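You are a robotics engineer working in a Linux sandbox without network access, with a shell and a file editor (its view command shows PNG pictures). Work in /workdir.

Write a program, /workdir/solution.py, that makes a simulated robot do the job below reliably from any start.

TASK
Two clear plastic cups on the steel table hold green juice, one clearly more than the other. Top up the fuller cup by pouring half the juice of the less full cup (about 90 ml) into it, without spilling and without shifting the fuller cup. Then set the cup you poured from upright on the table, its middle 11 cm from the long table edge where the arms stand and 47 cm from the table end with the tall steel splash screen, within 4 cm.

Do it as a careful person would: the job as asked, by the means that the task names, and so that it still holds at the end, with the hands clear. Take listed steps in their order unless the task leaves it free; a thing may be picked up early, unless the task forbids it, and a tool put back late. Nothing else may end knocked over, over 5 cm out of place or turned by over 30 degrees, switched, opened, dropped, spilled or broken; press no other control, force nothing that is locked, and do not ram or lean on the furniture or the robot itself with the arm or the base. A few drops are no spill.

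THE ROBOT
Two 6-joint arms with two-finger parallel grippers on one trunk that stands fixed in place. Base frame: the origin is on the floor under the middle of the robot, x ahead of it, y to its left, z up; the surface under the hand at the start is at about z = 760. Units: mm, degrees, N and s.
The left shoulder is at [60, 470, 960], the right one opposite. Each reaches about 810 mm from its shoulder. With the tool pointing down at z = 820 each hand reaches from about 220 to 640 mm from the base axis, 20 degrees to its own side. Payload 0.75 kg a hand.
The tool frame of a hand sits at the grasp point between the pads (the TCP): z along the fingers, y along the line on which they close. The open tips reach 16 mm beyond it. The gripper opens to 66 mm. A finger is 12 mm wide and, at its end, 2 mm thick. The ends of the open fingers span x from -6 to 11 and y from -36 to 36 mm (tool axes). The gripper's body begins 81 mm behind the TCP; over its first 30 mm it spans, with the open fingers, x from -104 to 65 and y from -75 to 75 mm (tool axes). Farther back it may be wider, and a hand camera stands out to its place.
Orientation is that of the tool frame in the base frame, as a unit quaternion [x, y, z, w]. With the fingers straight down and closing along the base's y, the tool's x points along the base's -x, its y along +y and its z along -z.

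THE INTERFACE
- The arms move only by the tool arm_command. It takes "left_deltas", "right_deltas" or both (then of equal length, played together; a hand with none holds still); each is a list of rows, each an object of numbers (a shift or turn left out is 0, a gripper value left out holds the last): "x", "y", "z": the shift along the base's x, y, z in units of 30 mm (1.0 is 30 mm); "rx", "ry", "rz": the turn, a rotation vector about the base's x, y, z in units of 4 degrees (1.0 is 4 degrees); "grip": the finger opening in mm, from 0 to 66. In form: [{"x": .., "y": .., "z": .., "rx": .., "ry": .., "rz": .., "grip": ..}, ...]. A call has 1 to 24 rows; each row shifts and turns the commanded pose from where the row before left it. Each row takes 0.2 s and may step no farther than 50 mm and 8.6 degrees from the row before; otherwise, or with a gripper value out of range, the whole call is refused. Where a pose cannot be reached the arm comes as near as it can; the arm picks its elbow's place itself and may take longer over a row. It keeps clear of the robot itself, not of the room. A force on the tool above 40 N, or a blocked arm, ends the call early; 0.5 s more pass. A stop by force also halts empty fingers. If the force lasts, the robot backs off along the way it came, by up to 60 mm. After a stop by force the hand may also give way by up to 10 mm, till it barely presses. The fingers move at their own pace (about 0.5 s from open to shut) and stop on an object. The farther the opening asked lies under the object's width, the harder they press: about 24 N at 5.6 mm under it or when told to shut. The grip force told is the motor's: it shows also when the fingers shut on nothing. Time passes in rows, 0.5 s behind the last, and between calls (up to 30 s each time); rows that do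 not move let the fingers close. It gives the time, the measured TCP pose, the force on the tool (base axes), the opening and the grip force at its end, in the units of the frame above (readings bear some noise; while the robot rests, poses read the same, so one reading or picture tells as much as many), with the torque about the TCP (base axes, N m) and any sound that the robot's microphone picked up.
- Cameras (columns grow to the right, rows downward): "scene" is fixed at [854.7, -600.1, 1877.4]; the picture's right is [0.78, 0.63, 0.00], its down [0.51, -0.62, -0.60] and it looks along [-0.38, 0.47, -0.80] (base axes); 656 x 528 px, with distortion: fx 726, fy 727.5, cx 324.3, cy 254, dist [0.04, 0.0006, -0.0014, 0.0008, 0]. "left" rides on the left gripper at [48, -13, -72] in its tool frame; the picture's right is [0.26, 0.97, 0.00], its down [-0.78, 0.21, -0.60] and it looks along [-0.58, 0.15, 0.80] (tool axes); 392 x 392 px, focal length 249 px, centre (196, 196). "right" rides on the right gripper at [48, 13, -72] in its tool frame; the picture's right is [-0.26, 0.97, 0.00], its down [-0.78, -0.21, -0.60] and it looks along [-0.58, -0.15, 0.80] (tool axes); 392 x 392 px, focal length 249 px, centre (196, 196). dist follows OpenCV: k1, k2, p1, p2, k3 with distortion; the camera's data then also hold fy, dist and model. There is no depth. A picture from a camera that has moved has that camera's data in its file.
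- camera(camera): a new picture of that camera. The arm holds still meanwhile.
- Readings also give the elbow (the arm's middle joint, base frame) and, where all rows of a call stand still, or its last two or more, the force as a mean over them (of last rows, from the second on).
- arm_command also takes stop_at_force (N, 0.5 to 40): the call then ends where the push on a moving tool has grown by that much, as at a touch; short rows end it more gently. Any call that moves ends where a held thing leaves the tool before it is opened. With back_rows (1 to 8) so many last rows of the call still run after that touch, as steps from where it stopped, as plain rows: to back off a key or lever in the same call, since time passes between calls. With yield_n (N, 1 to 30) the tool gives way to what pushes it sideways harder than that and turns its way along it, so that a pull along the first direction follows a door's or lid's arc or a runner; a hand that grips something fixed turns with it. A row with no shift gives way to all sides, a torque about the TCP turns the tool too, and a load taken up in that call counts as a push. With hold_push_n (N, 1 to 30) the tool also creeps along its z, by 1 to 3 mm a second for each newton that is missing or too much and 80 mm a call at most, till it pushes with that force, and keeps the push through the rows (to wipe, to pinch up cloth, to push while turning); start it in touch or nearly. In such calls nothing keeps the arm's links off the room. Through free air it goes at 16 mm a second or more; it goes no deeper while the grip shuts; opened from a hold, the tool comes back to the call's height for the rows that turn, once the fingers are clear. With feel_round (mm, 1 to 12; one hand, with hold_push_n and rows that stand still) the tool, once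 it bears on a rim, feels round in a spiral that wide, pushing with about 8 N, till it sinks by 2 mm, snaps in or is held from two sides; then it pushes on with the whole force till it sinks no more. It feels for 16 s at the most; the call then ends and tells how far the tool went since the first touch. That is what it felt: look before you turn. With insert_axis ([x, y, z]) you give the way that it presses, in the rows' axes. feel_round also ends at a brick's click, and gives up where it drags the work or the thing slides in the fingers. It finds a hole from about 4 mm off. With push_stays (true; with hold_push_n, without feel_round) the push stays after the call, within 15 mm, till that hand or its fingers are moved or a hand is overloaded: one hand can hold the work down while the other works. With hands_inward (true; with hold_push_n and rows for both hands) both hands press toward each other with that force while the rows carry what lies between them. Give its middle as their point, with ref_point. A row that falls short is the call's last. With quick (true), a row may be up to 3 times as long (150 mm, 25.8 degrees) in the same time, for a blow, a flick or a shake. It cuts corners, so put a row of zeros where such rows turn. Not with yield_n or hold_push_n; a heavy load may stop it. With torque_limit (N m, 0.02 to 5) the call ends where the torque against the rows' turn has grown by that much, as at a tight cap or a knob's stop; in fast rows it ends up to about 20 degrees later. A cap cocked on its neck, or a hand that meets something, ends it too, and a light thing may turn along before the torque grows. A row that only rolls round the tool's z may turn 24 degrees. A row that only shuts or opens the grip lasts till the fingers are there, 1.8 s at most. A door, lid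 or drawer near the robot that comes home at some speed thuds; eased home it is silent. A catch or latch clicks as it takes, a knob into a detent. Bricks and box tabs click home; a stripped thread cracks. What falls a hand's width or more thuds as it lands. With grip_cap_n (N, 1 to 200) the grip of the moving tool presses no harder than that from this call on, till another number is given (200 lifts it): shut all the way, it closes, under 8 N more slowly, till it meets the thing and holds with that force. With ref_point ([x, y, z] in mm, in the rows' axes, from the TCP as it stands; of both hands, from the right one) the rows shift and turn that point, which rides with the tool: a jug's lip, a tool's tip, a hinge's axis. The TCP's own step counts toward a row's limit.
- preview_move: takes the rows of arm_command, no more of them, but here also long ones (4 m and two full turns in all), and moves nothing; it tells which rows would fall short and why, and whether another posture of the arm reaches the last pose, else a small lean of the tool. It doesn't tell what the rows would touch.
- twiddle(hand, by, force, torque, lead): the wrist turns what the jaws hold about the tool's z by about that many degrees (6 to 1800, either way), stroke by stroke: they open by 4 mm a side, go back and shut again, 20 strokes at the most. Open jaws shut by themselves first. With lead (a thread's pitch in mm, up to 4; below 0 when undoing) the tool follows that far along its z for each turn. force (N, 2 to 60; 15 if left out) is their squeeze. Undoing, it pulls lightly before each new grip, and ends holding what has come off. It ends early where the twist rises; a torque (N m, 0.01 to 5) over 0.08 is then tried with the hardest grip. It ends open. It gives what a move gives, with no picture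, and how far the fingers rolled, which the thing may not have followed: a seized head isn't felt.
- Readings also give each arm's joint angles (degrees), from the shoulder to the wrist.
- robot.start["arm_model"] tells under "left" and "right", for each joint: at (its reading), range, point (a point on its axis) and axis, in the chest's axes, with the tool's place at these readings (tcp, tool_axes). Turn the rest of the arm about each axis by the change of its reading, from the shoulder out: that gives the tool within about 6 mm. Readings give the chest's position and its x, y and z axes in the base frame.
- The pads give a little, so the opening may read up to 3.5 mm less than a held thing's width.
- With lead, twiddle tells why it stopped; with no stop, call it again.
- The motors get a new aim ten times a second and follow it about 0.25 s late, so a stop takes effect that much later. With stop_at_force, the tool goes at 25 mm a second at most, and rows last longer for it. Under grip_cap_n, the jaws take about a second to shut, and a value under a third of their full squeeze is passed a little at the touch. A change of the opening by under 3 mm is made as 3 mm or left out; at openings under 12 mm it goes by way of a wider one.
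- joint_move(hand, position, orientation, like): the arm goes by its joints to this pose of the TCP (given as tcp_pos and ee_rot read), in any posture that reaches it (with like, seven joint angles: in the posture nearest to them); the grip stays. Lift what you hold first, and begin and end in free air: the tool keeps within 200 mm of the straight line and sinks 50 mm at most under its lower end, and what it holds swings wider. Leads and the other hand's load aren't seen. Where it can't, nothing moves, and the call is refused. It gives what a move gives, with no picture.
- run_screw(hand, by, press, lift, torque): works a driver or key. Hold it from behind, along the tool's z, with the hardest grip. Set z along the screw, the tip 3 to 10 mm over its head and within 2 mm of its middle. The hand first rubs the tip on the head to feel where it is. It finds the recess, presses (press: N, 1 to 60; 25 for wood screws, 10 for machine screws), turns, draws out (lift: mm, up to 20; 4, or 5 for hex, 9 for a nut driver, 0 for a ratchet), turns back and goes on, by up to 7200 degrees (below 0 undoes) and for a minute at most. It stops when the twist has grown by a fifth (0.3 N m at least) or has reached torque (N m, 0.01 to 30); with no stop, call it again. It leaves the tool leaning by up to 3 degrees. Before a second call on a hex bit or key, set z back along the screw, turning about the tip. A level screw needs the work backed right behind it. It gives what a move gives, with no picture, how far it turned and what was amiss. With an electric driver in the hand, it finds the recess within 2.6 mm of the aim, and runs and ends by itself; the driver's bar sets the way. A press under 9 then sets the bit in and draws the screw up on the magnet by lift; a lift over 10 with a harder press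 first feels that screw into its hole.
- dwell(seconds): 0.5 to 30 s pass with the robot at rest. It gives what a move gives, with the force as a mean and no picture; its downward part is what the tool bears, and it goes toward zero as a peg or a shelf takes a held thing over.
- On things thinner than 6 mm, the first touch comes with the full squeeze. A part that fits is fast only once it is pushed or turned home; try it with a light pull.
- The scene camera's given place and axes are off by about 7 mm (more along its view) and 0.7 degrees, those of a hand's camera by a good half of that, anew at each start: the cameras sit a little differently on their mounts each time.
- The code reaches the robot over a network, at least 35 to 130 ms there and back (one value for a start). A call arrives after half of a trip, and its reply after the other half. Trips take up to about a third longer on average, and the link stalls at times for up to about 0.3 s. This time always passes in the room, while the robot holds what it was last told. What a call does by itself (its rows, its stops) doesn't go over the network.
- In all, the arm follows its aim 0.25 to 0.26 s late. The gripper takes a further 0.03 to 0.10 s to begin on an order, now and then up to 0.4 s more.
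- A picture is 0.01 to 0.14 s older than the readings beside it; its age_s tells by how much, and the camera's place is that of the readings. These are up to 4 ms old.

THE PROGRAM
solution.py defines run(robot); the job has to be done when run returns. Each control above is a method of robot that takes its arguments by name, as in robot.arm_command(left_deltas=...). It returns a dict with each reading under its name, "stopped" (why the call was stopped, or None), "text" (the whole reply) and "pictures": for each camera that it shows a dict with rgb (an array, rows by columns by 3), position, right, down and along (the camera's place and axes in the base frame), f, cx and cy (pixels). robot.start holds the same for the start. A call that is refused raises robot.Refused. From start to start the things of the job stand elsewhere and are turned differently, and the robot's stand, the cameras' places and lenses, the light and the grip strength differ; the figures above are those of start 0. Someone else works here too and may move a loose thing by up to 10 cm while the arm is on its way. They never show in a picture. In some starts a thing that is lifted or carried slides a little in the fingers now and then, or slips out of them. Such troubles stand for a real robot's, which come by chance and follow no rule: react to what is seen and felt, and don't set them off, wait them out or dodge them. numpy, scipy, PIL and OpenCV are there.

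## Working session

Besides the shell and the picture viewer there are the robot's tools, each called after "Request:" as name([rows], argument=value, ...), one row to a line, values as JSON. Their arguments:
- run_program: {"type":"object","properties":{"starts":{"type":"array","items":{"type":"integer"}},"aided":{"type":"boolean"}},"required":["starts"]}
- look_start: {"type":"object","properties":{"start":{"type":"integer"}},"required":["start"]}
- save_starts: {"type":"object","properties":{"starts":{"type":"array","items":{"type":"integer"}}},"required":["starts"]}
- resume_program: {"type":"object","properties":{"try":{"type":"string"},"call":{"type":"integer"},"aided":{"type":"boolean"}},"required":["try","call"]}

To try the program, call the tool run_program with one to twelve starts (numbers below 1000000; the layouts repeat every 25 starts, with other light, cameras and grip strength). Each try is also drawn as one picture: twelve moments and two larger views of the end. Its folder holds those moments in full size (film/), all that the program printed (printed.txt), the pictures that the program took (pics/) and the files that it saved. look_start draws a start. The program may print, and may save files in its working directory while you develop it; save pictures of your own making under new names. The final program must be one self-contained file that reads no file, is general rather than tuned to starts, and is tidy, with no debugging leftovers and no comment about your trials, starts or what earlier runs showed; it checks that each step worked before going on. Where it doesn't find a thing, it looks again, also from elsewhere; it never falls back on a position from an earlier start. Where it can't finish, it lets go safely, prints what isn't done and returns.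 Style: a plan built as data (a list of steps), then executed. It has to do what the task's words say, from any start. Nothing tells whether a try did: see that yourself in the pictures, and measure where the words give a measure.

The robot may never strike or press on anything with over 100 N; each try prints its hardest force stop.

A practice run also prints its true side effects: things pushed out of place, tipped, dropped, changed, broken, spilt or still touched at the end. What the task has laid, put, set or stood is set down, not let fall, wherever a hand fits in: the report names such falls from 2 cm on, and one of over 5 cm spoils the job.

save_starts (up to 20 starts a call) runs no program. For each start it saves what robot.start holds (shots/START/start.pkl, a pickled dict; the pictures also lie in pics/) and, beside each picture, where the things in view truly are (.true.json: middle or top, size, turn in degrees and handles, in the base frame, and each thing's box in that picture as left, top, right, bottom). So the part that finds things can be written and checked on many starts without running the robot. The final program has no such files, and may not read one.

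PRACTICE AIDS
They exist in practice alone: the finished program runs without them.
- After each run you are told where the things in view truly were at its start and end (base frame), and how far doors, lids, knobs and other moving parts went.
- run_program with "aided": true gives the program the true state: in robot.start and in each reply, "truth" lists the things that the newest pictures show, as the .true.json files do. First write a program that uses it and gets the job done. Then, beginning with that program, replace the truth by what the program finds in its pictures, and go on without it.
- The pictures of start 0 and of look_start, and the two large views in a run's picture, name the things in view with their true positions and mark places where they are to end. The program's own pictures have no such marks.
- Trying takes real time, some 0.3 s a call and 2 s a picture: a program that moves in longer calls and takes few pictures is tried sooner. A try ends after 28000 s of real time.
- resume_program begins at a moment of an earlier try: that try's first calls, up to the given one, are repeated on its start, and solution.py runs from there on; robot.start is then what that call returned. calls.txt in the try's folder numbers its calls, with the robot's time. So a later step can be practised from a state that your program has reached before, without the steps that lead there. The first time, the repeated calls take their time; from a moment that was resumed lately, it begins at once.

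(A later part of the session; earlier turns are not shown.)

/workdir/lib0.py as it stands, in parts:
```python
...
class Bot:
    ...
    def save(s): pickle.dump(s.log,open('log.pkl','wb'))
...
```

```bash
cd /workdir; cat src/i_job.py
```

```text
# Looks at the table's corner: hand, place of its camera, heading of the picture's down, row of the corner.
CORNER_LOOKS = [("left", (450, 250, 1140), 140, 150), ("left", (270, 320, 1190), 0, 70),
                ("right", (300, 80, 1100), 0, 70), ("left", (350, 150, 1140), 120, 150),
                ("left", (150, 300, 1100), 300, 150), ("right", (400, 50, 1140), 250, 110)]
CORNER_SEARCH = (300, 565), (150, 190)
CUP_SEARCH = (240, -575), (250, 360)


class Known:
    """A cup with juice: its latest sighting, and the levels read in it from near by."""

    def __init__(self, name, sightings):
        best = max(sighting.quality for sighting in sightings)
        self.levels = [sighting.level for sighting in sightings if sighting.quality > best - 0.25]
        self.name, self.seen, self.place = name, sightings[-1], sightings[-1].place
        self.lost, self.checked = False, 0.0

    @property
    def level(self):
        return float(np.median(self.levels))


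def other_side(side):
    return SIDES[1 - SIDES.index(side)]


def apart(a, b):
    return np.linalg.norm(a[:2] - b[:2])


class Cell:
    """The robot at its table: moving about safely, and looking."""

    def __init__(self, robot):
        self.robot, self.readings = robot, dict(robot.start)
        self.arms = {side: Arm(robot, side, self.readings) for side in SIDES}
        self.calibration = Calibration()
        self.first_shots = [self.shot(camera, robot.start) for camera in Calibration.CAMERAS]
        self.corner_looks, self.corner_rays = list(CORNER_LOOKS), []
        self.corner, self.corner_doubt = None, 40.0
        self.cups, self.hold = [], None
        self.poor_eyes = []

    @property
    def blocks(self):
        if self.corner is None:
            return np.vstack([STAND, UNSURVEYED])
        return np.vstack([STAND, FIXTURES + np.r_[np.repeat(self.corner, 2), self.corner_doubt, 0]])

    @property
    def held(self):
        """Foot and axes of the cup in the hand."""
        return self.hold.cup(*self.arms[self.hold.side].pose)

    def room(self, side, q, keep_clear=NO_BALLS):
        """Room for an empty hand, which keeps above all places where a cup could stand."""
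        other = other_side(side)
        balls = arm_balls(other, self.arms[other].joints) if self.hold is None else self.hold.balls(*self.held)
        return arm_room(side, q, np.vstack([self.blocks, CUP_LAYER]), others=join_balls(balls, keep_clear))

    def route(self, side, end):
        """A free way for an empty hand to a posture, or None."""
        start = self.arms[side].joints
        needed = min(self.room(side, np.array([start, end])).min() - 4, 22)

        def raised(q, by):
            return q + [0, -by, 0, 0, 0.5 * by * (q[4] < 100), 0]

        def tucked(q):
            return np.array([q[0], -8, 92, 0, 88, q[5]])

        stops = [[]] + [[raised(start, a), raised(end, b)] for a, b in ((0, 10), (10, 0), (10, 10), (20, 20), (32, 32))]
        stops += [[raised(start, a), tucked(start), tucked(end), raised(end, b)] for a, b in product((0, 15), repeat=2)]
        for way in stops:
            corners = [start, *way, end]
            path = np.vstack([between(a, b, 14) for a, b in zip(corners, corners[1:])])
            if self.room(side, path).min() >= needed:
                return path
        return None

    def go(self, side, postures, within=None):
        """Go to the first of the postures that has a free way."""
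        for q in postures:
            if within is None and np.abs(q - self.arms[side].joints).max() < 2:
                return
            path = self.route(side, q)
            if path is not None:
                self.arms[side].follow(path, within=within)
                return
        raise NoWay(f"the {side} arm has no free way")

    def park(self, side, keep_clear=NO_BALLS):
        """Take an empty hand back over the stand."""
        headings = np.array([55, 40, 70, 25, 85, 10]) * JOINT_SIGNS[side][0]
        postures = np.array([[heading, -18, 102, 0, 90, heading] for heading in headings], float)
        room = np.minimum(self.room(side, postures, keep_clear), 45)
        self.go(side, postures[np.argsort(-room, kind="stable")])

    def eye(self, side):
        tcp, tool = self.arms[side].pose
        return tcp + tool @ camera_mount(side)[0]

    def watch(self, side, scenes, keep_clear=NO_BALLS):
        """Bring a hand's camera to where it best sees the scenes: each is points, their weight and balls in the way."""
        points = np.vstack([scene[0] for scene in scenes])
        middle = (points.min(0) + points.max(0)) / 2
        heading, rise, distance, row = grid(np.arange(0, 360, 15.0), (14, 24, 34, 46, 60),
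                                            (240, 300, 370, 450), (80, 150)).T
        eyes = middle + distance[:, None] * (rot("z", heading) @ rot("y", -rise))[..., 0]
        q = looking(side, eyes, middle, row)
        room = self.room(side, q, keep_clear)
        q, eyes, rise, distance, room = (column[room > 18] for column in (q, eyes, rise, distance, room))
        if len(q) == 0:
            raise NoWay(f"the {side} hand has no place to look from")
        merit = sum(weight * in_sight(side, q, marks, hiders).mean(1) for marks, weight, hiders in scenes)
        merit /= sum(scene[1] for scene in scenes)
        sight_lines = middle + np.linspace(0.2, 1, 8)[:, None, None] * (eyes - middle)
        merit -= 0.3 * (clearance(sight_lines, self.blocks).min(0) < 20)
        merit -= (distance - 240) / 1500 + np.abs(rise - 24) / 300 + np.maximum(35 - room, 0) / 100
        for eye in self.poor_eyes:
            merit -= 0.5 * np.exp(-np.sum((eyes - eye) ** 2, 1) / 90 ** 2)
        self.go(side, q[np.argsort(-merit)[:25]])

    def standing_scene(self, place, weight=1.0, hiders=NO_BALLS):
        balls = [cup_balls(cup.place) for cup in self.cups if apart(cup.place, place) > 60]
        if self.hold is not None:
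            balls = [self.hold.balls(*self.held)]
        return cup_marks([*place, TABLE_Z], UP), weight, join_balls(hiders, *balls)

    def shot(self, camera, reply=None):
        picture = (reply or self.robot.camera(camera=camera))["pictures"][camera]
        joints = self.arms[camera].read_joints if camera in SIDES else None
        return Shot(camera, picture, joints, self.calibration.errors[camera])

    def calibrate(self):
        self.calibration.solve()
        for side, arm in self.arms.items():
            arm.offsets = self.calibration.errors[side][:6]

    def corner_estimates(self):
        places = []
        for shot, offset in self.corner_rays:
            self.calibration.correct(shot)
            ray = shot.axes @ offset
            places.append((shot.origin + ray * (TABLE_Z - shot.origin[2]) / ray[2])[:2])
        return places

    def settle_corner(self, tolerance):
        """Take the corner from the two looks that agree best, if they agree well enough."""
        pair = min(combinations(self.corner_estimates(), 2), key=lambda pair: apart(*pair), default=None)
        if pair is None or apart(*pair) > tolerance:
            return False
        self.corner = np.mean(pair, 0)
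        return True

    def find_table(self, tolerance=60.0):
        """Find the corner of the table's near edge and its end with the screen."""
        while not self.settle_corner(tolerance):
            if not self.corner_looks:
                self.corner_looks = list(CORNER_LOOKS)
                raise Failed("the table's corner was not found")
            side, eye, heading, row = self.corner_looks.pop(0)
            guess = np.median(self.corner_estimates() or [CORNER_SEARCH[0]], 0)
            shifts = grid(*[(0, -35, 35)] * 3)
            q = looking(side, eye + shifts, np.r_[guess + [20, -20], TABLE_Z + 20], row, rot("z", heading)[:, 0])
            if side == "right" or self.calibration.sightings:
                self.park(other_side(side))
            room = self.room(side, q)
            order = np.argsort(np.linalg.norm(shifts, axis=1) / 10 - np.minimum(room, 25))
            if room.max() > 10:
                self.go(side, q[order][room[order] > 10])
                shot = self.shot(side)
                corner, clearness = find_corner(shot, *CORNER_SEARCH)
                if clearness > 0.42:
                    self.corner_rays.append((shot, (corner - shot.origin) @ shot.axes))

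    def scan(self, shot, middle, span, tries):
        """Sightings of the cups with juice that stand free on the table within span of middle."""
        fixtures = FIXTURES + np.r_[np.repeat(self.corner, 2), 0, 0]
        return [Sighting(shot, cup) for cup in standing_cups(shot, middle, span, tries)
                if cup.support[RIM] > 0.25 and clearance(cup.foot + 60 * cup.axis, fixtures) > 10]

    def find_cups(self):
        """Find the two cups in the first pictures and look at them with both hands, till each was seen twice."""
        middle, span = self.corner + CUP_SEARCH[0], CUP_SEARCH[1]
        sightings = [sighting for shot in self.first_shots for sighting in self.scan(shot, middle, span, 10)]
        for looks in range(7):
            groups = self.two_best(sightings)
            near = [[sighting for sighting in group if sighting.shot not in self.first_shots] for group in groups]
            if any(sighting.shot.camera == "left" for group in near for sighting in group):
                self.corner_doubt = 0.0
            self.settle_corner(np.inf)
            if len(near) == 2 and min(map(len, near)) >= (2 if looks < 5 else 1):
                break
            if looks == 6:
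                raise Failed("two cups with juice were not found")
            scenes = []
            for group, seen in zip(groups, near):
                hiders = join_balls(NO_BALLS, *[cup_balls(other[-1].place) for other in groups if other is not group])
                scenes.append(self.standing_scene(group[-1].place, 1 / (1 + len(seen)), hiders))
            if len(groups) < 2 or looks > 3:
                scenes += [self.standing_scene(middle + shift, 0.4) for shift in grid((-130, 60), (-130, 130))]
            side = SIDES[looks % 2]
            self.park(other_side(side))
            self.watch(side, scenes)
            self.poor_eyes.append(self.eye(side))
            sightings += self.scan(self.shot(side), middle, span, 10)
        self.poor_eyes = []
        near.sort(key=lambda group: np.median([sighting.level for sighting in group]))
        self.cups = [Known(name, group) for name, group in zip(("less full cup", "fuller cup"), near)]
        if self.cups[1].level - self.cups[0].level < 5:
            raise Failed("neither cup is clearly fuller")

    def two_best(self, sightings):
        """Group the sightings by cup, keep the two surest groups, and calibrate by them."""
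        groups = {}
        for sighting in sightings:
            self.calibration.correct(sighting.shot)
        for sighting in sorted(sightings, key=lambda sighting: -sighting.quality):
            leader = min(groups, key=lambda leader: apart(leader.place, sighting.place), default=None)
            if leader is None or apart(leader.place, sighting.place) > 65:
                leader = sighting
            groups.setdefault(leader, []).append(sighting)

        def sureness(group):
            return sum(s.quality ** 2 * (1 if s.shot in self.first_shots else 3) for s in group)

        best = [sorted(group, key=sightings.index) for group in sorted(groups.values(), key=sureness, reverse=True)[:2]]
        for group in best:
            label = next(Sighting.labels)
            for sighting in group:
                sighting.label = label
        self.calibration.sightings = sum(best, [])
        self.calibrate()
        return best

    def spot(self, shot, known, levels):
        """A sighting of a known cup with its level between the levels, near its place or where it was moved to."""
        rivals = [cup.place for cup in self.cups if cup is not known and not cup.lost]
        if self.hold is not None:
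            rivals = [self.held[0]]
        for span, tries, least in ((20, 3, 0.45), (125, 8, 0.5)):
            for sighting in self.scan(shot, known.place, (span, span), tries):
                if (sighting.quality > least and levels[0] < sighting.level < levels[1]
                        and all(apart(sighting.place, place) > 60 for place in rivals)):
                    return sighting
        return None

    def note(self, known, sighting, stayed=False):
        """Take in a sighting from a new posture. Gives how far the cup is from where it was thought to be."""
        if stayed or apart(sighting.place, known.place) < 15 and not known.lost:
            sighting.label = known.seen.label
        self.calibration.sightings.append(sighting)
        self.calibrate()
        before = known.place
        known.place = self.calibration.places.get(sighting.label, sighting.place)
        known.seen, known.lost, known.checked = sighting, False, self.readings["t"]
        return apart(known.place, before)

    def locate(self, known, levels, sides):
        """Look for a cup from one place after another."""
        for side in sides:
            if self.hold is None:
                self.park(other_side(side))
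            around = [self.standing_scene(known.place + shift, 0.25) for shift in grid((-55, 55), (-55, 55))]
            self.watch(side, [self.standing_scene(known.place)] + around * known.lost)
            sighting = self.spot(self.shot(side), known, levels)
            if sighting is not None:
                self.note(known, sighting)
                return
            self.poor_eyes.append(self.eye(side))
        raise Failed(f"the {known.name} was not found standing on the table")
```

```bash
cd /workdir; cat src/j_pour.py
```

```text
GOAL = np.array([110.0, -470.0])  # from the table's corner by the screen
GOAL_TOLERANCE = 40.0
ML_PER_DEGREE = 10.0


class Job(Cell):
    """The steps of the job. Each one checks its result, and raises Failed where that is not right."""

    def __init__(self, robot):
        super().__init__(robot)
        self.pinch = self.grasp_heading = self.way = self.pour_place = self.rest_place = None
        self.near_cup = None
        self.tilt = self.poured = 0.0
        self.stops = self.slides = self.pours = 0
        self.topped_up = self.in_place = False
        self.hand_costs = dict.fromkeys(SIDES, 0.0)

    @property
    def source(self):
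        return self.cups[0]

    @property
    def receiver(self):
        return self.cups[1]

    @property
    def observer(self):
        return other_side(self.pinch.side)

    @property
    def volume(self):
        """What the less full cup held at first."""
        return juice_volume(self.source.level)

    @property
    def remainder(self):
        return self.volume - max(self.poured, 0)

    @property
    def source_levels(self):
        level = level_for(self.remainder)
        return level - (25 if self.pours and not self.topped_up else 9), level + 9

    @property
    def receiver_levels(self):
        most = level_for(juice_volume(self.receiver.level) + self.volume) if self.pours else self.receiver.level
        return self.receiver.level - 6, most + 6

    @property
    def goal(self):
        """The place asked for, shifted within its tolerance if the fuller cup stands too near."""
        goal = self.corner + GOAL
        away = goal - self.receiver.place
        return goal + unit(away) * np.clip(125 - np.linalg.norm(away), 0, 0.6 * GOAL_TOLERANCE)

    @property
    def stopovers(self):
        """Free places for taking the cup anew, those nearest to the arm by the fuller cup first."""
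        shoulder = min(SHOULDER.values(), key=lambda shoulder: apart(shoulder, self.receiver.place))
        places = [*(self.goal + 60 * rot("z", np.arange(0, 360, 30))[:, :2, 0]), self.source.place]
        free = [place for place in places if apart(place, self.receiver.place) > 130 and place[0] > self.corner[0] + 55]
        return sorted(free, key=lambda place: apart(place, shoulder)) + [self.source.place]

    @property
    def wanted_room(self):
        """A first grasp has to leave fair room for the pour, as a second one may do better."""
        return LEAST_ROOM if self.stops else FAIR_ROOM

    def confirm_table(self):
        """With the arms calibrated, two looks at the corner have to agree closely."""
        self.find_table(30.0)

    def choose_grasp(self):
        """A grasp for all that is left to do, or else one for taking the cup to a stopover."""
        options = [(self.goal, plan_rest, LEAST_ROOM) if self.topped_up else (self.goal, plan_pour, self.wanted_room)]
        options += [(place, plan_rest, LEAST_ROOM) for place in self.stopovers if apart(place, self.source.place) > 30]
        options += [] if self.topped_up else [(self.goal, plan_pour, LEAST_ROOM)]
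        for place, plan_next, least_room in options:
            plan = plan_grasp(self.source.place, place, self.receiver.place, self.blocks,
                              plan_next, least_room, self.hand_costs)
            if plan is not None:
                return plan
        self.source.lost = True
        raise Failed("no grasp leaves room for the job")

    def reach(self):
        """Choose a grasp, bring that hand over the less full cup, and see that the cup is still there."""
        if self.source.lost:
            first = SIDES[0] if self.pinch is None else self.pinch.side
            self.locate(self.source, self.source_levels, (first, other_side(first)) * 2)
        self.pinch, self.grasp_heading = self.choose_grasp()
        side, pose = self.pinch.side, standing(self.source.place, self.grasp_heading)
        over = self.pinch.joints(*pose, STAND_OFF)
        self.park(self.observer, join_balls(arm_balls(side, over), self.pinch.balls(*pose)))
        self.go(side, [over], within=4)
        shot = self.shot(side)
        sighting = self.spot(shot, self.source, self.source_levels)
        if sighting is None:
            self.source.lost = True
            raise Failed("the less full cup is not where it was")
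        if self.note(self.source, sighting) > 10:
            raise Failed("the less full cup stands elsewhere than thought")

    def grasp(self):
        """Pinch the cup's rim, with a last look before the fingers go astride it."""
        side, axes = self.pinch.side, rot("z", self.grasp_heading)
        arm, foot = self.arms[side], self.source.seen.middle - 90 * UP
        self.near_cup, self.in_place = side, False
        arm.grip(46)
        tcp, tool = self.pinch.tool(foot, axes)
        arm.follow(arm.straight(tcp - (BITE + 28) * tool[:, 2], tool), (12, 3), within=2)
        guess = Cup(foot, UP, level_for(self.remainder))
        shot = self.shot(side)
        fits = [fit_cup(shot, guess, None, (6, 1.5, 5), reaches)
                for reaches in ((5, 4, 3, 2, 2), (14, 9, 6, 4, 3, 2, 2))]
        cup = max(fits, key=lambda cup: cup.support[RIM])
        if cup.support[RIM] < 0.35 or np.linalg.norm(cup.mouth - guess.mouth) > 12:
            raise Failed("the cup's rim is not under the fingers")
        arm.follow(arm.straight(*self.pinch.tool(cup.mouth - CUP_H * UP, axes)), (12, 3), within=2)
        arm.grip(0)
        if not 1.5 < arm["finger_gap"] < 17:
            raise Failed("the fingers did not close on the rim")
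        self.hold = self.pinch

    def move_cup(self, feet, axes, pace, within=None, rest=0):
        self.move_holding(self.hold.joints(feet, axes), pace, within, rest)

    def move_holding(self, path, pace, within=None, rest=0):
        self.arms[self.hold.side].follow(path, pace, within, rest)
        if not self.holding():
            raise Failed("the cup has slipped out of the fingers")

    def holding(self):
        return self.hold is not None and self.arms[self.hold.side]["finger_gap"] > 1.0

    def held_at(self):
        """Place and heading of the held cup."""
        foot, axes = self.held
        return foot[:2], np.degrees(np.arctan2(axes[1, 0], axes[0, 0]))

    def raise_to(self, height, within=4):
        place, heading = self.held_at()
        feet = between(self.held[0], [*place, TABLE_Z + height], 6)
        self.move_cup(feet[1:], rot("z", np.full(5, heading)), (10, 3), within)

    def lift(self):
        """Lift the cup just clear of the table, so that it has not far to fall, and see that it has come along."""
        self.raise_to(HEIGHTS[0])
        self.hold = self.pinch.hanging()
        with suppress(NoWay):
            self.watch_held(*self.held_at())
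        if self.has_slid(self.shot(self.observer)):
            self.check_bite(self.set_down_here)

    def check_bite(self, get_rid):
        """A cup that has slid toward the fingertips is set down, to be taken anew."""
        if self.hold.position[2] > self.pinch.position[2] + BITE / 2 and self.slides < 3:
            self.slides += 1
            get_rid()
            raise Failed("the cup had slid toward the fingertips")

    def take_to(self, place, way):
        """Carry the cup to over a place, and set it straight on the way."""
        if abs(self.held[0][2] - TABLE_Z - way.height) > 12:
            self.raise_to(way.height)
        path = self.hold.joints(*carrying(*self.held_at(), place, way))
        path += between(self.arms[self.hold.side].joints - path[0], np.zeros(6), len(path))
        self.move_holding(path, (14, 4), within=4)

    def swept(self, place, way):
        """Balls of the arm and the cup on a carry, rise and descent included."""
        feet, axes = carrying(*self.held_at(), place, way)
        ends = [self.hold.balls(*standing(place, way.heading, height)) for height in (0, way.height / 2)]
        return join_balls(self.hold.balls(feet, axes), *ends)

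    def held_scene(self, foot, axes, weight):
        centres, radii = self.hold.balls(foot, axes)
        arm = centres[FINGER_BALLS:-len(CUP_BALLS)], radii[FINGER_BALLS:-len(CUP_BALLS)] - 6
        return cup_marks(foot, axes[:, 2]), weight, join_balls(arm, cup_balls(self.receiver.place))

    def receiver_scene(self, foot, axes, weight):
        centres, radii = self.hold.balls(foot, axes)
        return cup_marks([*self.receiver.place, TABLE_Z], UP), weight, (centres, radii - 6)

    def find_held(self, shot, least):
        """The held cup in a shot, or None. It may have slid, and while upright it may have swung in the fingers."""
        foot, axes = self.held
        level = level_for(self.remainder, angle_between(axes[:, 2], UP))
        guess, pivot = Cup(foot, axes[:, 2], level), self.arms[self.hold.side].pose[0]

        def merit(cup):
            return quality(cup) - 0.03 * np.clip(abs(cup.level - level) - (3 if self.tilt < 50 else 12), 0, 5)

        def shifts(step):
            across, bites = np.arange(-21, 22, step), np.arange(-16, BITE + 12, step)
            return grid(across, across, self.hold.position[2] - CUP_H + bites) @ axes.T

        near = fit_cup(shot, guess, UP, (4.0, 2.0, 10.0))
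        cups = search_cups(shot, guess, shifts(3.0), [level], 4, UP, (6.0, 3.0, 15.0))
        if self.tilt == 0 and max(map(merit, cups + [near])) < 0.65:
            for swing in (-24, -16, -8, 8, 16, 24):
                turn = turned(swing * axes[:, 0])
                cups += search_cups(shot, Cup(pivot + turn @ (foot - pivot), turn @ axes[:, 2]),
                                    shifts(4.2), [level], 2, UP, (8.0, 6.0, 20.0))
        cups = [cup for cup in cups if merit(cup) > merit(near) + 0.1 and apart(cup.mouth, guess.mouth) < 35]
        cup = max(cups, key=merit, default=near)
        return cup if merit(cup) > least and cup.support[RIM] > 0.25 else None

    def take_in(self, cup, shot):
        """Take in how the cup sits in the hand, trusting the picture less along its line of sight."""
        foot, axes = self.held
        tcp, tool = self.arms[self.hold.side].pose
        sight = cup.mouth - shot.origin
        distrust = np.clip(np.linalg.norm(sight) / 600 + 2 * (0.7 - quality(cup)), 0.1, 0.9)
        gain = np.clip(4 * quality(cup) - 1.6, 0, 1) * (np.eye(3) - distrust * np.outer(unit(sight), unit(sight)))
        mouth = foot + CUP_H * axes[:, 2]
        mouth += gain @ (cup.mouth - mouth)
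        axes = aligning(axes[:, 2], unit(axes[:, 2] + gain @ (cup.axis - axes[:, 2]))) @ axes
        self.hold = Hold(self.hold.side, (tcp - mouth + CUP_H * axes[:, 2]) @ axes, axes.T @ tool)

    def see_held(self, shot):
        cup = self.find_held(shot, 0.45)
        if cup is not None:
            self.take_in(cup, shot)
        return cup

    def has_slid(self, shot):
        """Whether the cup is clearly not where the hand should hold it. If so, its new seat is taken in."""
        cup = self.find_held(shot, 0.55)
        foot, axes = self.held
        if cup is None or shot.aside(cup.mouth, foot + CUP_H * axes[:, 2]) < 11:
            return False
        self.take_in(cup, shot)
        return True

    def see_receiver(self, new_posture=False):
        """Check that the fuller cup is in its place and read its level. Gives the shot."""
        receiver, (low, high) = self.receiver, self.receiver_levels
        guess, loose, slack = receiver.seen.cup, (2.0, 1.0, 30.0), 5
        if new_posture:
            guess, loose, slack = Cup([*receiver.place, TABLE_Z], UP, guess.level), (8.0, 3.0, 30.0), 16
        for _ in range(2):
            shot = self.shot(self.observer)
            sighting = Sighting(shot, same_cup(shot, guess, loose))
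            if new_posture or sighting.quality < 0.5:
                sighting = max([sighting, *self.scan(shot, receiver.place, (16, 16), 3)], key=lambda s: s.quality)
            if (sighting.quality > 0.45 and low < sighting.level < high
                    and shot.aside(sighting.middle, guess.foot + 90 * guess.axis) < slack):
                break
        else:
            receiver.lost = True
            self.poor_eyes.append(self.eye(self.observer))
            raise Failed("the fuller cup is not seen where it was")
        if new_posture:
            self.note(receiver, sighting, stayed=True)
        receiver.checked = self.readings["t"]
        if self.pours:
            self.poured = juice_volume(sighting.level) - juice_volume(receiver.level)
        else:
            receiver.levels.append(sighting.level)
        return shot

    def carry(self):
        """Have the free hand watch the fuller cup, and bring the held cup beside it."""
        if self.receiver.lost:
            self.locate(self.receiver, self.receiver_levels, [self.observer] * 3)
        self.way = way = plan_pour(self.hold, *self.held_at(), self.goal, self.receiver.place, self.blocks)
        if way.room < self.wanted_room:
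            self.hand_costs[self.hold.side] += 10
            self.put_down()
            raise Failed("this grasp leaves too little room to pour")
        self.hold = self.hold.with_lip(way.lip)[0]
        poses = pouring(self.receiver.place, way.heading, np.array([0, 25, 50, 72, 80.0]), way.height)
        scenes = [self.held_scene(poses[0][k], poses[1][k], weight) for k, weight in ((0, 0.5), (2, 1), (3, 1))]
        scenes += [self.receiver_scene(poses[0][k], poses[1][k], weight) for k, weight in ((0, 1), (2, 1.5), (3, 2))]
        scenes.append(self.receiver_scene(*self.held, 2))
        self.watch(self.observer, scenes, join_balls(self.hold.balls(*poses), self.swept(poses[0][0], way)))
        self.see_receiver(new_posture=True)
        self.take_to(pouring(self.receiver.place, way.heading, 0.0)[0], way)

    def tip(self, tilt, pace, rest=0):
        """Turn the held cup to a tilt, with its lip over the fuller cup."""
        tilts = np.linspace(self.tilt, tilt, 12)
        self.tilt = max(self.tilt, tilt)
        self.move_cup(*pouring(self.pour_place, self.way.heading, tilts, self.way.height), (10, pace), 4, rest)
        self.tilt = tilt

    def lead_in(self):
        """Bring the lip over the fuller cup, short of pouring, and see on the way how the cup sits in the hand."""
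        seen = []
        for tilt in (0.0, 25.0, 45.0):
            self.tip(tilt, 3.0)
            shot = self.shot(self.observer) if tilt == 25 else self.see_receiver()
            if tilt > 0 and seen[0] and self.has_slid(shot):
                raise Failed("the cup has slid in the fingers")
            cup = self.see_held(shot)
            seen.append(cup is not None)
            if tilt == 0 and cup is not None and not self.pours and quality(cup) > 0.6:
                self.source.levels.append(cup.level)
            if tilt == 0:
                self.check_bite(self.put_down)
            poses = pouring(self.pour_place, self.way.heading, POUR_TILTS, self.way.height)
            if self.hold.room(*poses, self.blocks, self.pour_place, pouring=True).min() < LEAST_ROOM:
                raise Failed("the cup hangs so that this way leaves no room to pour")
        if not any(seen):
            self.poor_eyes.append(self.eye(self.observer))
            raise Failed("the held cup is not seen well enough to pour")

    def pour(self):
        """Tilt by small steps, watching the level in the fuller cup, till half the juice is over."""
        self.pour_place = self.receiver.place
        self.lead_in()
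        self.pours += 1
        tilt, limit = brim_tilt(self.remainder) - 2, brim_tilt(self.volume / 2) + 3 + 2 * self.pours
        for _ in range(24):
            before = self.poured
            self.tip(min(tilt, limit), 0.8, rest=3)
            shot = self.see_receiver()
            flow, missing = self.poured - before, self.volume / 2 - self.poured
            if missing < 3.5 + 0.12 * flow or (tilt > limit + 2 and flow < 1):
                break
            if self.pours < 3 and self.has_slid(shot):
                raise Failed("the cup has slid in the fingers")
            tilt += np.clip((missing - 0.7 * flow) / ML_PER_DEGREE, 0.4 * (flow < 2.5), 2.0)
        self.right_cup()

    def right_cup(self):
        """Turn the cup back, letting the last drops fall into the other."""
        if self.tilt > 48:
            self.tip(48.0, 2.0, rest=4)
        self.tip(0.0, 3.0)

    def check_pour(self):
        """Measure what the one cup has gained and the other has lost."""
        cup = self.see_held(self.see_receiver())
        lost = self.poured if cup is None else self.volume - juice_volume(cup.level)
        if abs(lost - self.poured) > 20:
            print(f"the one cup seems to have lost {lost:.0f} ml, the other to have gained {self.poured:.0f} ml")
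        if max(self.poured, lost - 10) < self.volume / 2 - 8:
            raise Failed(f"only {self.poured:.0f} ml have gone over")
        self.topped_up = True

    def choose_rest(self):
        """After the pour, the goal or a place close to it. Before, or if the held cup has no way there, a stopover."""
        near_goal = sorted(self.goal + grid((0, 11, -11), (0, 11, -11)), key=lambda place: apart(place, self.goal))
        self.way = NO_WAY
        for places, enough in ((near_goal * self.topped_up, LEAST_ROOM), (self.stopovers, LEAST_ROOM),
                               ([self.held_at()[0]], -15)):
            for place in places:
                way = plan_rest(self.hold, *self.held_at(), place, self.receiver.place, self.blocks)
                if way.room > self.way.room + 2:
                    self.rest_place, self.way = place, way
                if self.way.room > 1.5 * FAIR_ROOM:
                    break
            if self.way.room > enough:
                return
        raise Failed("there is no free way to a place for the cup")

    def bring(self):
        """Carry the cup to over its place, with the free hand out of its way."""
        if self.receiver.lost or self.readings["t"] - self.receiver.checked > 20:
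            self.locate(self.receiver, self.receiver_levels, [self.observer] * 3)
        self.settle_corner(np.inf)
        self.take_to_rest()

    def take_to_rest(self):
        self.choose_rest()
        swept = self.swept(self.rest_place, self.way)
        if ball_gap(arm_balls(self.observer, self.arms[self.observer].joints), swept) < 25:
            self.park(self.observer, swept)
        self.take_to(self.rest_place, self.way)
        if self.way.height > HEIGHTS[0]:
            self.raise_to(HEIGHTS[0])

    def set_down(self):
        """Lower the cup till the table bears it, and let go."""
        with suppress(NoWay):
            self.see_hanging(self.rest_place, self.way.heading)
        self.lower(self.rest_place, self.way.heading)
        self.let_go()

    def set_down_here(self):
        self.rest_place, heading = self.held_at()
        self.way = Way(0, 0, heading)
        self.set_down()

    def watch_held(self, place, heading):
        """Have the free hand watch the cup low over a place, and leave room for the other hand to let go."""
        pose = standing(place, heading, 15)
        leaving = arm_balls(self.hold.side, self.hold.joints(*pose, STAND_OFF))
        self.watch(self.observer, [self.held_scene(*pose, 1)], join_balls(self.hold.balls(*pose), leaving))

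    def see_hanging(self, place, heading):
        """See how the cup hangs over its place, and set it straight."""
        for _ in range(2):
            self.watch_held(place, heading)
            if self.see_held(self.shot(self.observer)) is not None:
                self.move_cup(*standing(place, [heading], 20.0), (8, 2), within=3)
                self.see_held(self.shot(self.observer))
                return
            self.poor_eyes.append(self.eye(self.observer))

    def lower(self, place, heading):
        """Go down in small steps till the arm lags behind and the table pushes back."""
        arm, free = self.arms[self.hold.side], []
        for height in [13.0, *np.arange(9.0, -45.0, -3.0)]:
            self.move_cup(*standing(place, [heading], height), (8, 2))
            push, lag = arm["contact_force"][2], self.held[0][2] - TABLE_Z - height
            if push > PRESS or height < 1 and (push - np.median(free[1:]) > 5 and lag > 1.5 or lag > 7):
                return
            free.append(push)
        raise Failed("the table was not felt under the cup")

    def let_go(self):
        """Open the fingers and draw them back from the rim."""
        arm = self.arms[self.near_cup]
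        if self.hold is not None:
            self.source.place = self.held[0][:2]
        self.hold, self.tilt, self.source.lost = None, 0.0, True
        arm.grip(42)
        tcp, tool = arm.pose
        back = np.clip((TABLE_Z + CUP_H + 50 - tcp[2]) / max(-tool[2, 2], 0.4), 20, STAND_OFF)
        arm.follow(arm.straight(tcp - back * tool[:, 2], tool), (10, 3))
        self.near_cup = None
        arm.grip(66)

    def put_down(self):
        """Stand the cup on the table before its time, to take it anew or to give up."""
        self.stops += 1
        self.take_to_rest()
        self.set_down()

    def check_place(self):
        """See that the cup stands upright at the goal."""
        self.park(self.pinch.side)
        sighting = self.spot(self.shot(self.observer), self.source, self.source_levels)
        if sighting is None:
            self.locate(self.source, self.source_levels, (self.observer, self.pinch.side) * 2)
        else:
            self.note(self.source, sighting)
        miss = apart(self.source.place, self.goal)
        if miss > 0.55 * GOAL_TOLERANCE:
            raise Failed(f"the cup stands {miss:.0f} mm from its place")
        self.in_place = True

    def clear(self):
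        """Take both hands back from the table."""
        for side in SIDES:
            self.park(side)

    def recover(self, trouble):
        """After a failure: an upright cup in the hand, or an open hand clear of the cup.

        When the arm has met something, the cup may hang lower than thought. It is put down, to be taken anew.
        """
        if self.holding():
            if isinstance(trouble, Stopped):
                self.hold = self.hold.slid()
            if self.tilt > 0:
                self.right_cup()
            if isinstance(trouble, Stopped):
                self.hand_costs[self.hold.side] += 10
                self.put_down()
        elif self.near_cup is not None:
            self.let_go()

    def wind_up(self, trouble):
        """Put the cup down if it is held, and take the hands back."""
        self.recover(trouble)
        if self.hold is not None:
            self.put_down()
        self.clear()


class Step(NamedTuple):
    """One step: what it does, what it needs, and the step to go on from when it fails."""

    name: str
    action: Callable
    again_from: str
    needs_cup: bool = False
    for_pour: bool = False


PLAN = [
    Step("find the table", Job.find_table, "find the table"),
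    Step("find the cups", Job.find_cups, "find the cups"),
    Step("confirm the table", Job.confirm_table, "confirm the table"),
    Step("reach", Job.reach, "reach"),
    Step("grasp", Job.grasp, "reach"),
    Step("lift", Job.lift, "lift", needs_cup=True),
    Step("carry", Job.carry, "carry", needs_cup=True, for_pour=True),
    Step("pour", Job.pour, "carry", needs_cup=True, for_pour=True),
    Step("check the pour", Job.check_pour, "carry", needs_cup=True, for_pour=True),
    Step("bring", Job.bring, "bring", needs_cup=True),
    Step("set down", Job.set_down, "bring", needs_cup=True),
    Step("check the place", Job.check_place, "reach"),
    Step("clear the hands", Job.clear, "clear the hands"),
]
TRIES = 5


def run(robot):
    """Go through the plan. A failed step is tried again a few times before the job is wound up."""
    job, names = Job(robot), [step.name for step in PLAN]
    failures, k, trouble = dict.fromkeys(names, 0), 0, None
    while k < len(PLAN) and failures[PLAN[k].name] < TRIES:
        step = PLAN[k]
        try:
            if trouble is not None:
                job.recover(trouble)
                trouble = None
            if step.needs_cup and job.hold is None:
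                k = names.index("check the place" if job.topped_up else "reach")
                continue
            if not (step.for_pour and job.topped_up):
                step.action(job)
            k += 1
        except (Failed, robot.Refused) as failure:
            print(f"{step.name}: {failure}")
            failures[step.name] += 1
            trouble = failure
            if failures[step.name] < TRIES:
                k = names.index(step.again_from)
    if k < len(PLAN):
        try:
            job.wind_up(trouble)
        except (Failed, robot.Refused) as failure:
            print(f"winding up: {failure}")
        print("not done: " + ", ".join(names[k:]))
    if job.pours:
        print(f"poured {job.poured:.0f} ml of {job.volume:.0f} ml")
    if job.in_place:
        print(f"the cup stands {apart(job.source.place, job.corner + GOAL):.0f} mm from its place")
```

View /workdir/runs/029_start1111/film.png

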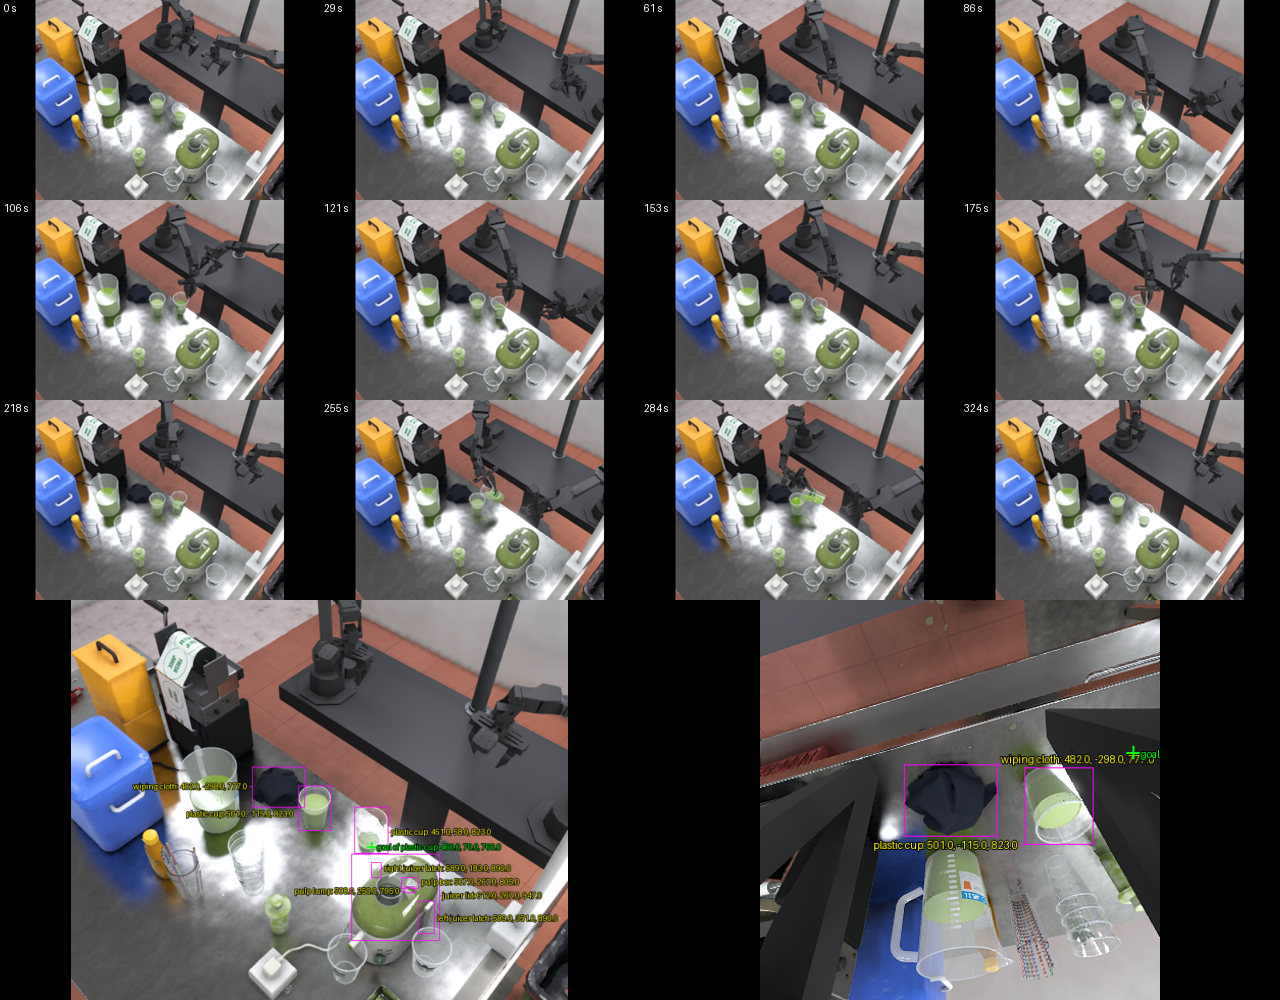

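```bash
cd /workdir; ls runs/029_start1111/pics | head -100
```

```text
000_left.json
000_left.png
000_right.json
000_right.png
000_scene.json
000_scene.png
004_left.json
004_left.png
008_left.json
008_left.png
012_left.json
012_left.png
016_right.json
016_right.png
019_right.json
019_right.png
022_right.json
022_right.png
025_right.json
025_right.png
034_left.json
034_left.png
038_left.json
038_left.png
047_left.json
047_left.png
056_left.json
056_left.png
059_left.json
059_left.png
075_right.json
075_right.png
079_right.json
079_right.png
083_right.json
083_right.png
091_left.json
091_left.png
095_left.json
095_left.png
100_left.json
100_left.png
104_left.json
104_left.png
112_right.json
112_right.png
116_right.json
116_right.png
119_right.json
119_right.png
133_left.json
133_left.png
135_left.json
135_left.png
138_left.json
138_left.png
140_left.json
140_left.png
144_left.json
144_left.png
147_left.json
147_left.png
149_left.json
149_left.png
152_left.json
152_left.png
154_left.json
154_left.png
156_left.json
156_left.png
158_left.json
158_left.png
160_left.json
160_left.png
162_left.json
162_left.png
165_left.json
165_left.png
169_left.json
169_left.png
173_left.json
173_left.png
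175_left.json
175_left.png
186_left.json
186_left.png
```

```bash
cd /workdir; python3 -c "
from PIL import Image
ims=['083_right','091_left','095_left','100_left','104_left','112_right']
W=Image.new('RGB',(392*3,392*2))
for i,n in enumerate(ims):
    W.paste(Image.open(f'runs/029_start1111/pics/{n}.png').convert('RGB'),((i%3)*392,(i//3)*392))
W.save('pics/m1111.png')
"
```

```text
(no output)
```

View /workdir/pics/m1111.png

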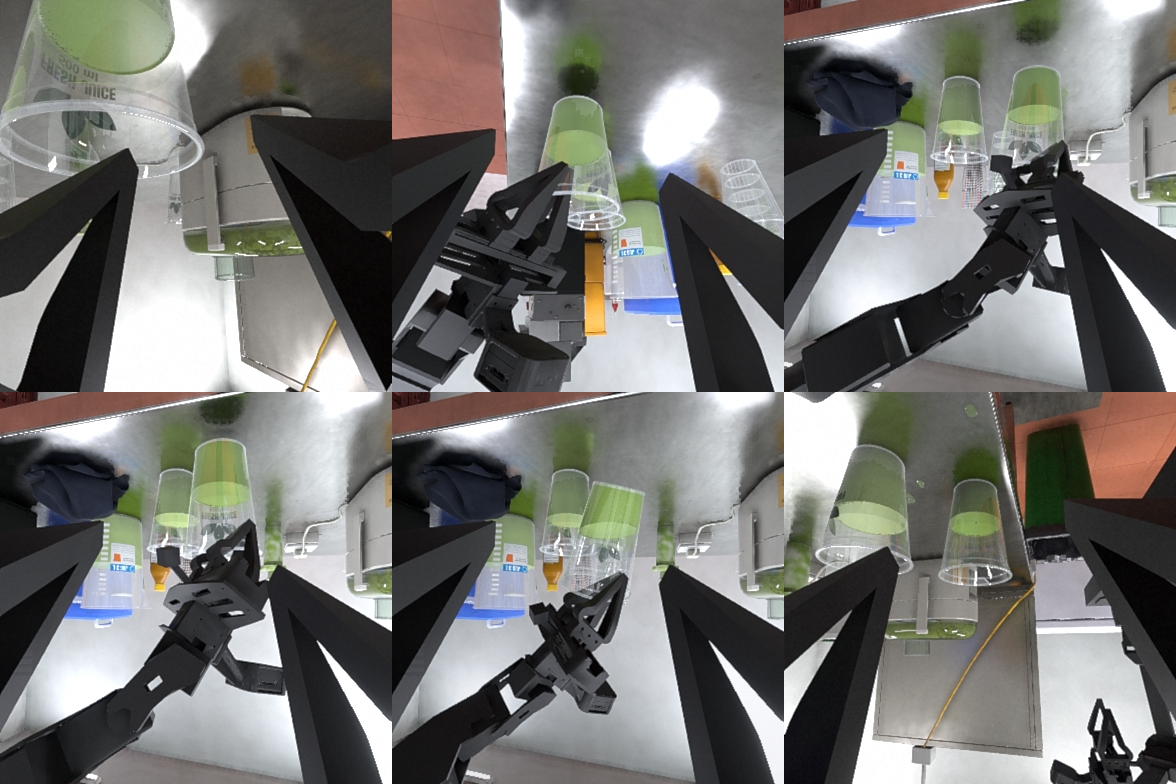

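```bash
cd /workdir; python3 -c "
from PIL import Image
ims=['000_left','000_right','012_left','016_right','019_right','022_right']
W=Image.new('RGB',(392*3,392*2))
for i,n in enumerate(ims):
    W.paste(Image.open(f'runs/029_start1111/pics/{n}.png').convert('RGB'),((i%3)*392,(i//3)*392))
W.save('pics/m1111b.png')
"; cat runs/029_start1114/printed.txt; ls runs/029_start1114/pics | grep png | head -12; cat src/h_table.py
```

```text
poured 83 ml of 171 ml
the cup stands 2 mm from its place
000_left.png
000_right.png
000_scene.png
004_left.png
008_left.png
012_left.png
016_right.png
020_right.png
024_left.png
028_left.png
041_right.png
043_right.png


# The three lines that meet at the table's corner by the screen: near edge, foot of the screen, its upright edge.
CORNER_LINES = np.array([(0, -240, 0), (170, 0, 0), (0, 0, 300)], float)


def grain(shot):
    """For each pixel, the way that edges run there, as a doubled angle, and how clear they are, up to 1."""
    image = cv2.GaussianBlur(np.sqrt(shot.rgb + 10), (0, 0), 0.7)
    dx, dy = cv2.Sobel(image, -1, 1, 0) / 8, cv2.Sobel(image, -1, 0, 1) / 8
    xx, yy, xy = (cv2.GaussianBlur(term.sum(2), (0, 0), 1.3) for term in (dx * dx, dy * dy, dx * dy))
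    field = np.dstack([yy - xx, -2 * xy]) / (xx + yy + 0.06)[..., None]
    if shot.camera in SIDES:
        v, u = np.indices(xx.shape)
        field[behind_fingers(shot.camera, u, v)] = 0
    field[[0, -1]] = field[:, [0, -1]] = 0
    return field.astype(np.float32)


def find_corner(shot, guess, span, step=3.0):
    """The table's corner within span of the guess, and how well the picture shows it, from 0 to 1."""
    field = grain(shot)
    corners = grid(np.arange(-span[0], span[0], step), np.arange(-span[1], span[1], step), [TABLE_Z]) + [*guess, 0]
    start = shot.project(corners)
    shares = np.linspace(0.08, 1, 20)[:, None]
    scores = np.ones(len(corners))
    for line in CORNER_LINES:
        reach = shot.project(corners + line) - start
        best = np.zeros(len(corners))
        for turn in np.arange(-5.0, 5.1, 1.0):
            arm = reach @ rot("z", turn)[:2, :2]
            pixels = start[:, None] + shares * arm[:, None]
            doubled = 2 * np.arctan2(arm[:, 1:], arm[:, :1])
            a, b = (shot.sample(field[..., k], pixels) for k in (0, 1))
            along, across = a * np.cos(doubled) + b * np.sin(doubled), b * np.cos(doubled) - a * np.sin(doubled)
            best = np.maximum(best, np.maximum(along - 1.5 * np.abs(across), 0).mean(1) * (1 - 0.004 * turn ** 2))
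        scores *= best
    k = np.argmax(scores)
    return corners[k], scores[k] ** (1 / 3)
```

View /workdir/pics/m1111b.png

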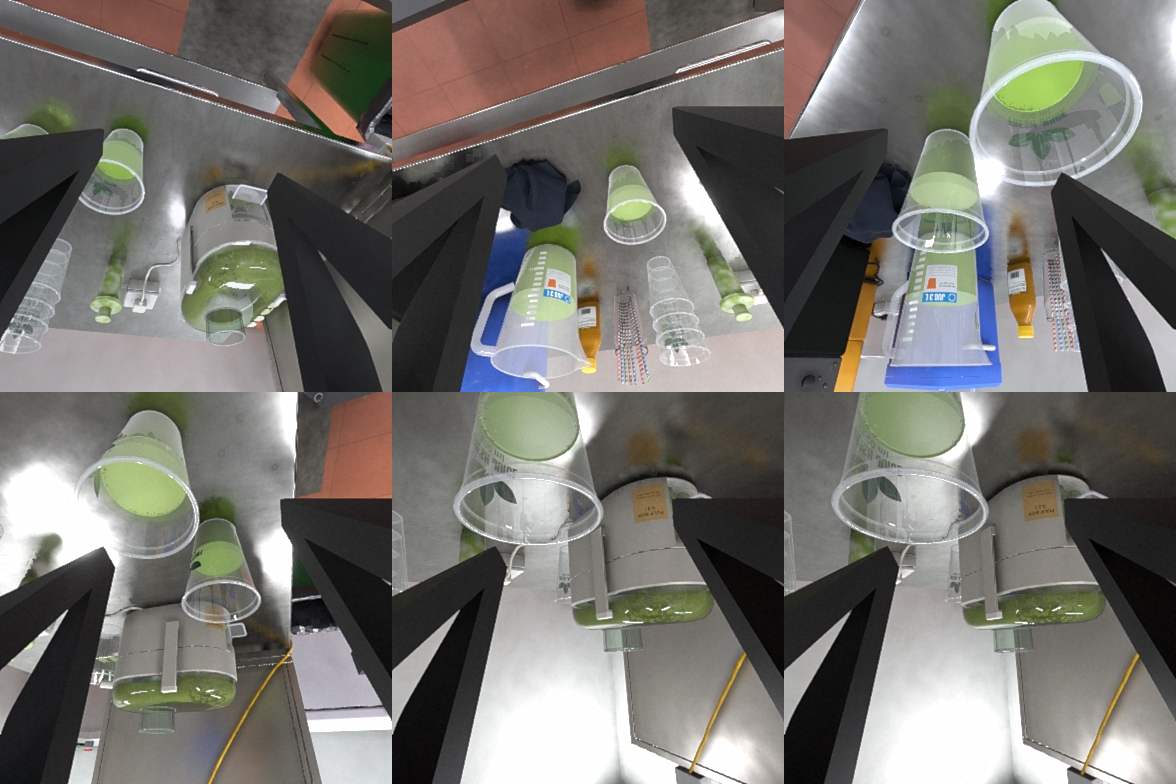

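View /workdir/runs/029_start1114/film.png

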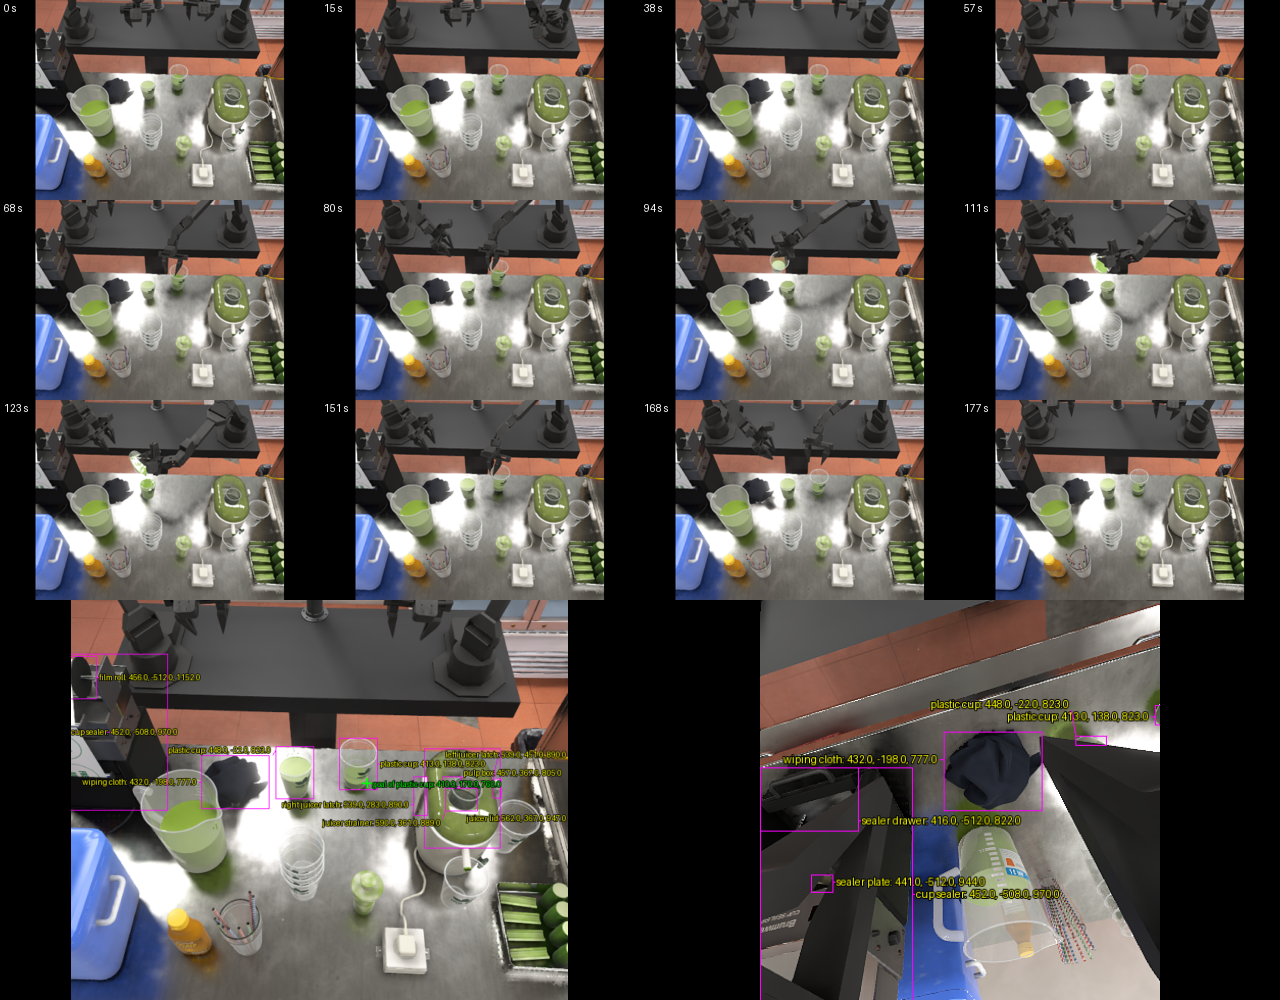

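```bash
cd /workdir; python3 -c "
from PIL import Image
ims=['112_right','116_right','133_left','186_left']
W=Image.new('RGB',(660*2,660*2))
for i,n in enumerate(ims):
    W.paste(Image.open(f'runs/029_start1111/pics/{n}.png').convert('RGB').resize((660,660),Image.LANCZOS),((i%2)*660,(i//2)*660))
W.save('pics/m1111c.png')
ims=['004_left','008_left','012_left']
W=Image.new('RGB',(660*2,660))
for i,n in enumerate(ims[:2]):
    W.paste(Image.open(f'runs/029_start1114/pics/{n}.png').convert('RGB').resize((660,660),Image.LANCZOS),(i*660,0))
W.save('pics/m1114.png')
"
```

```text
(no output)
```

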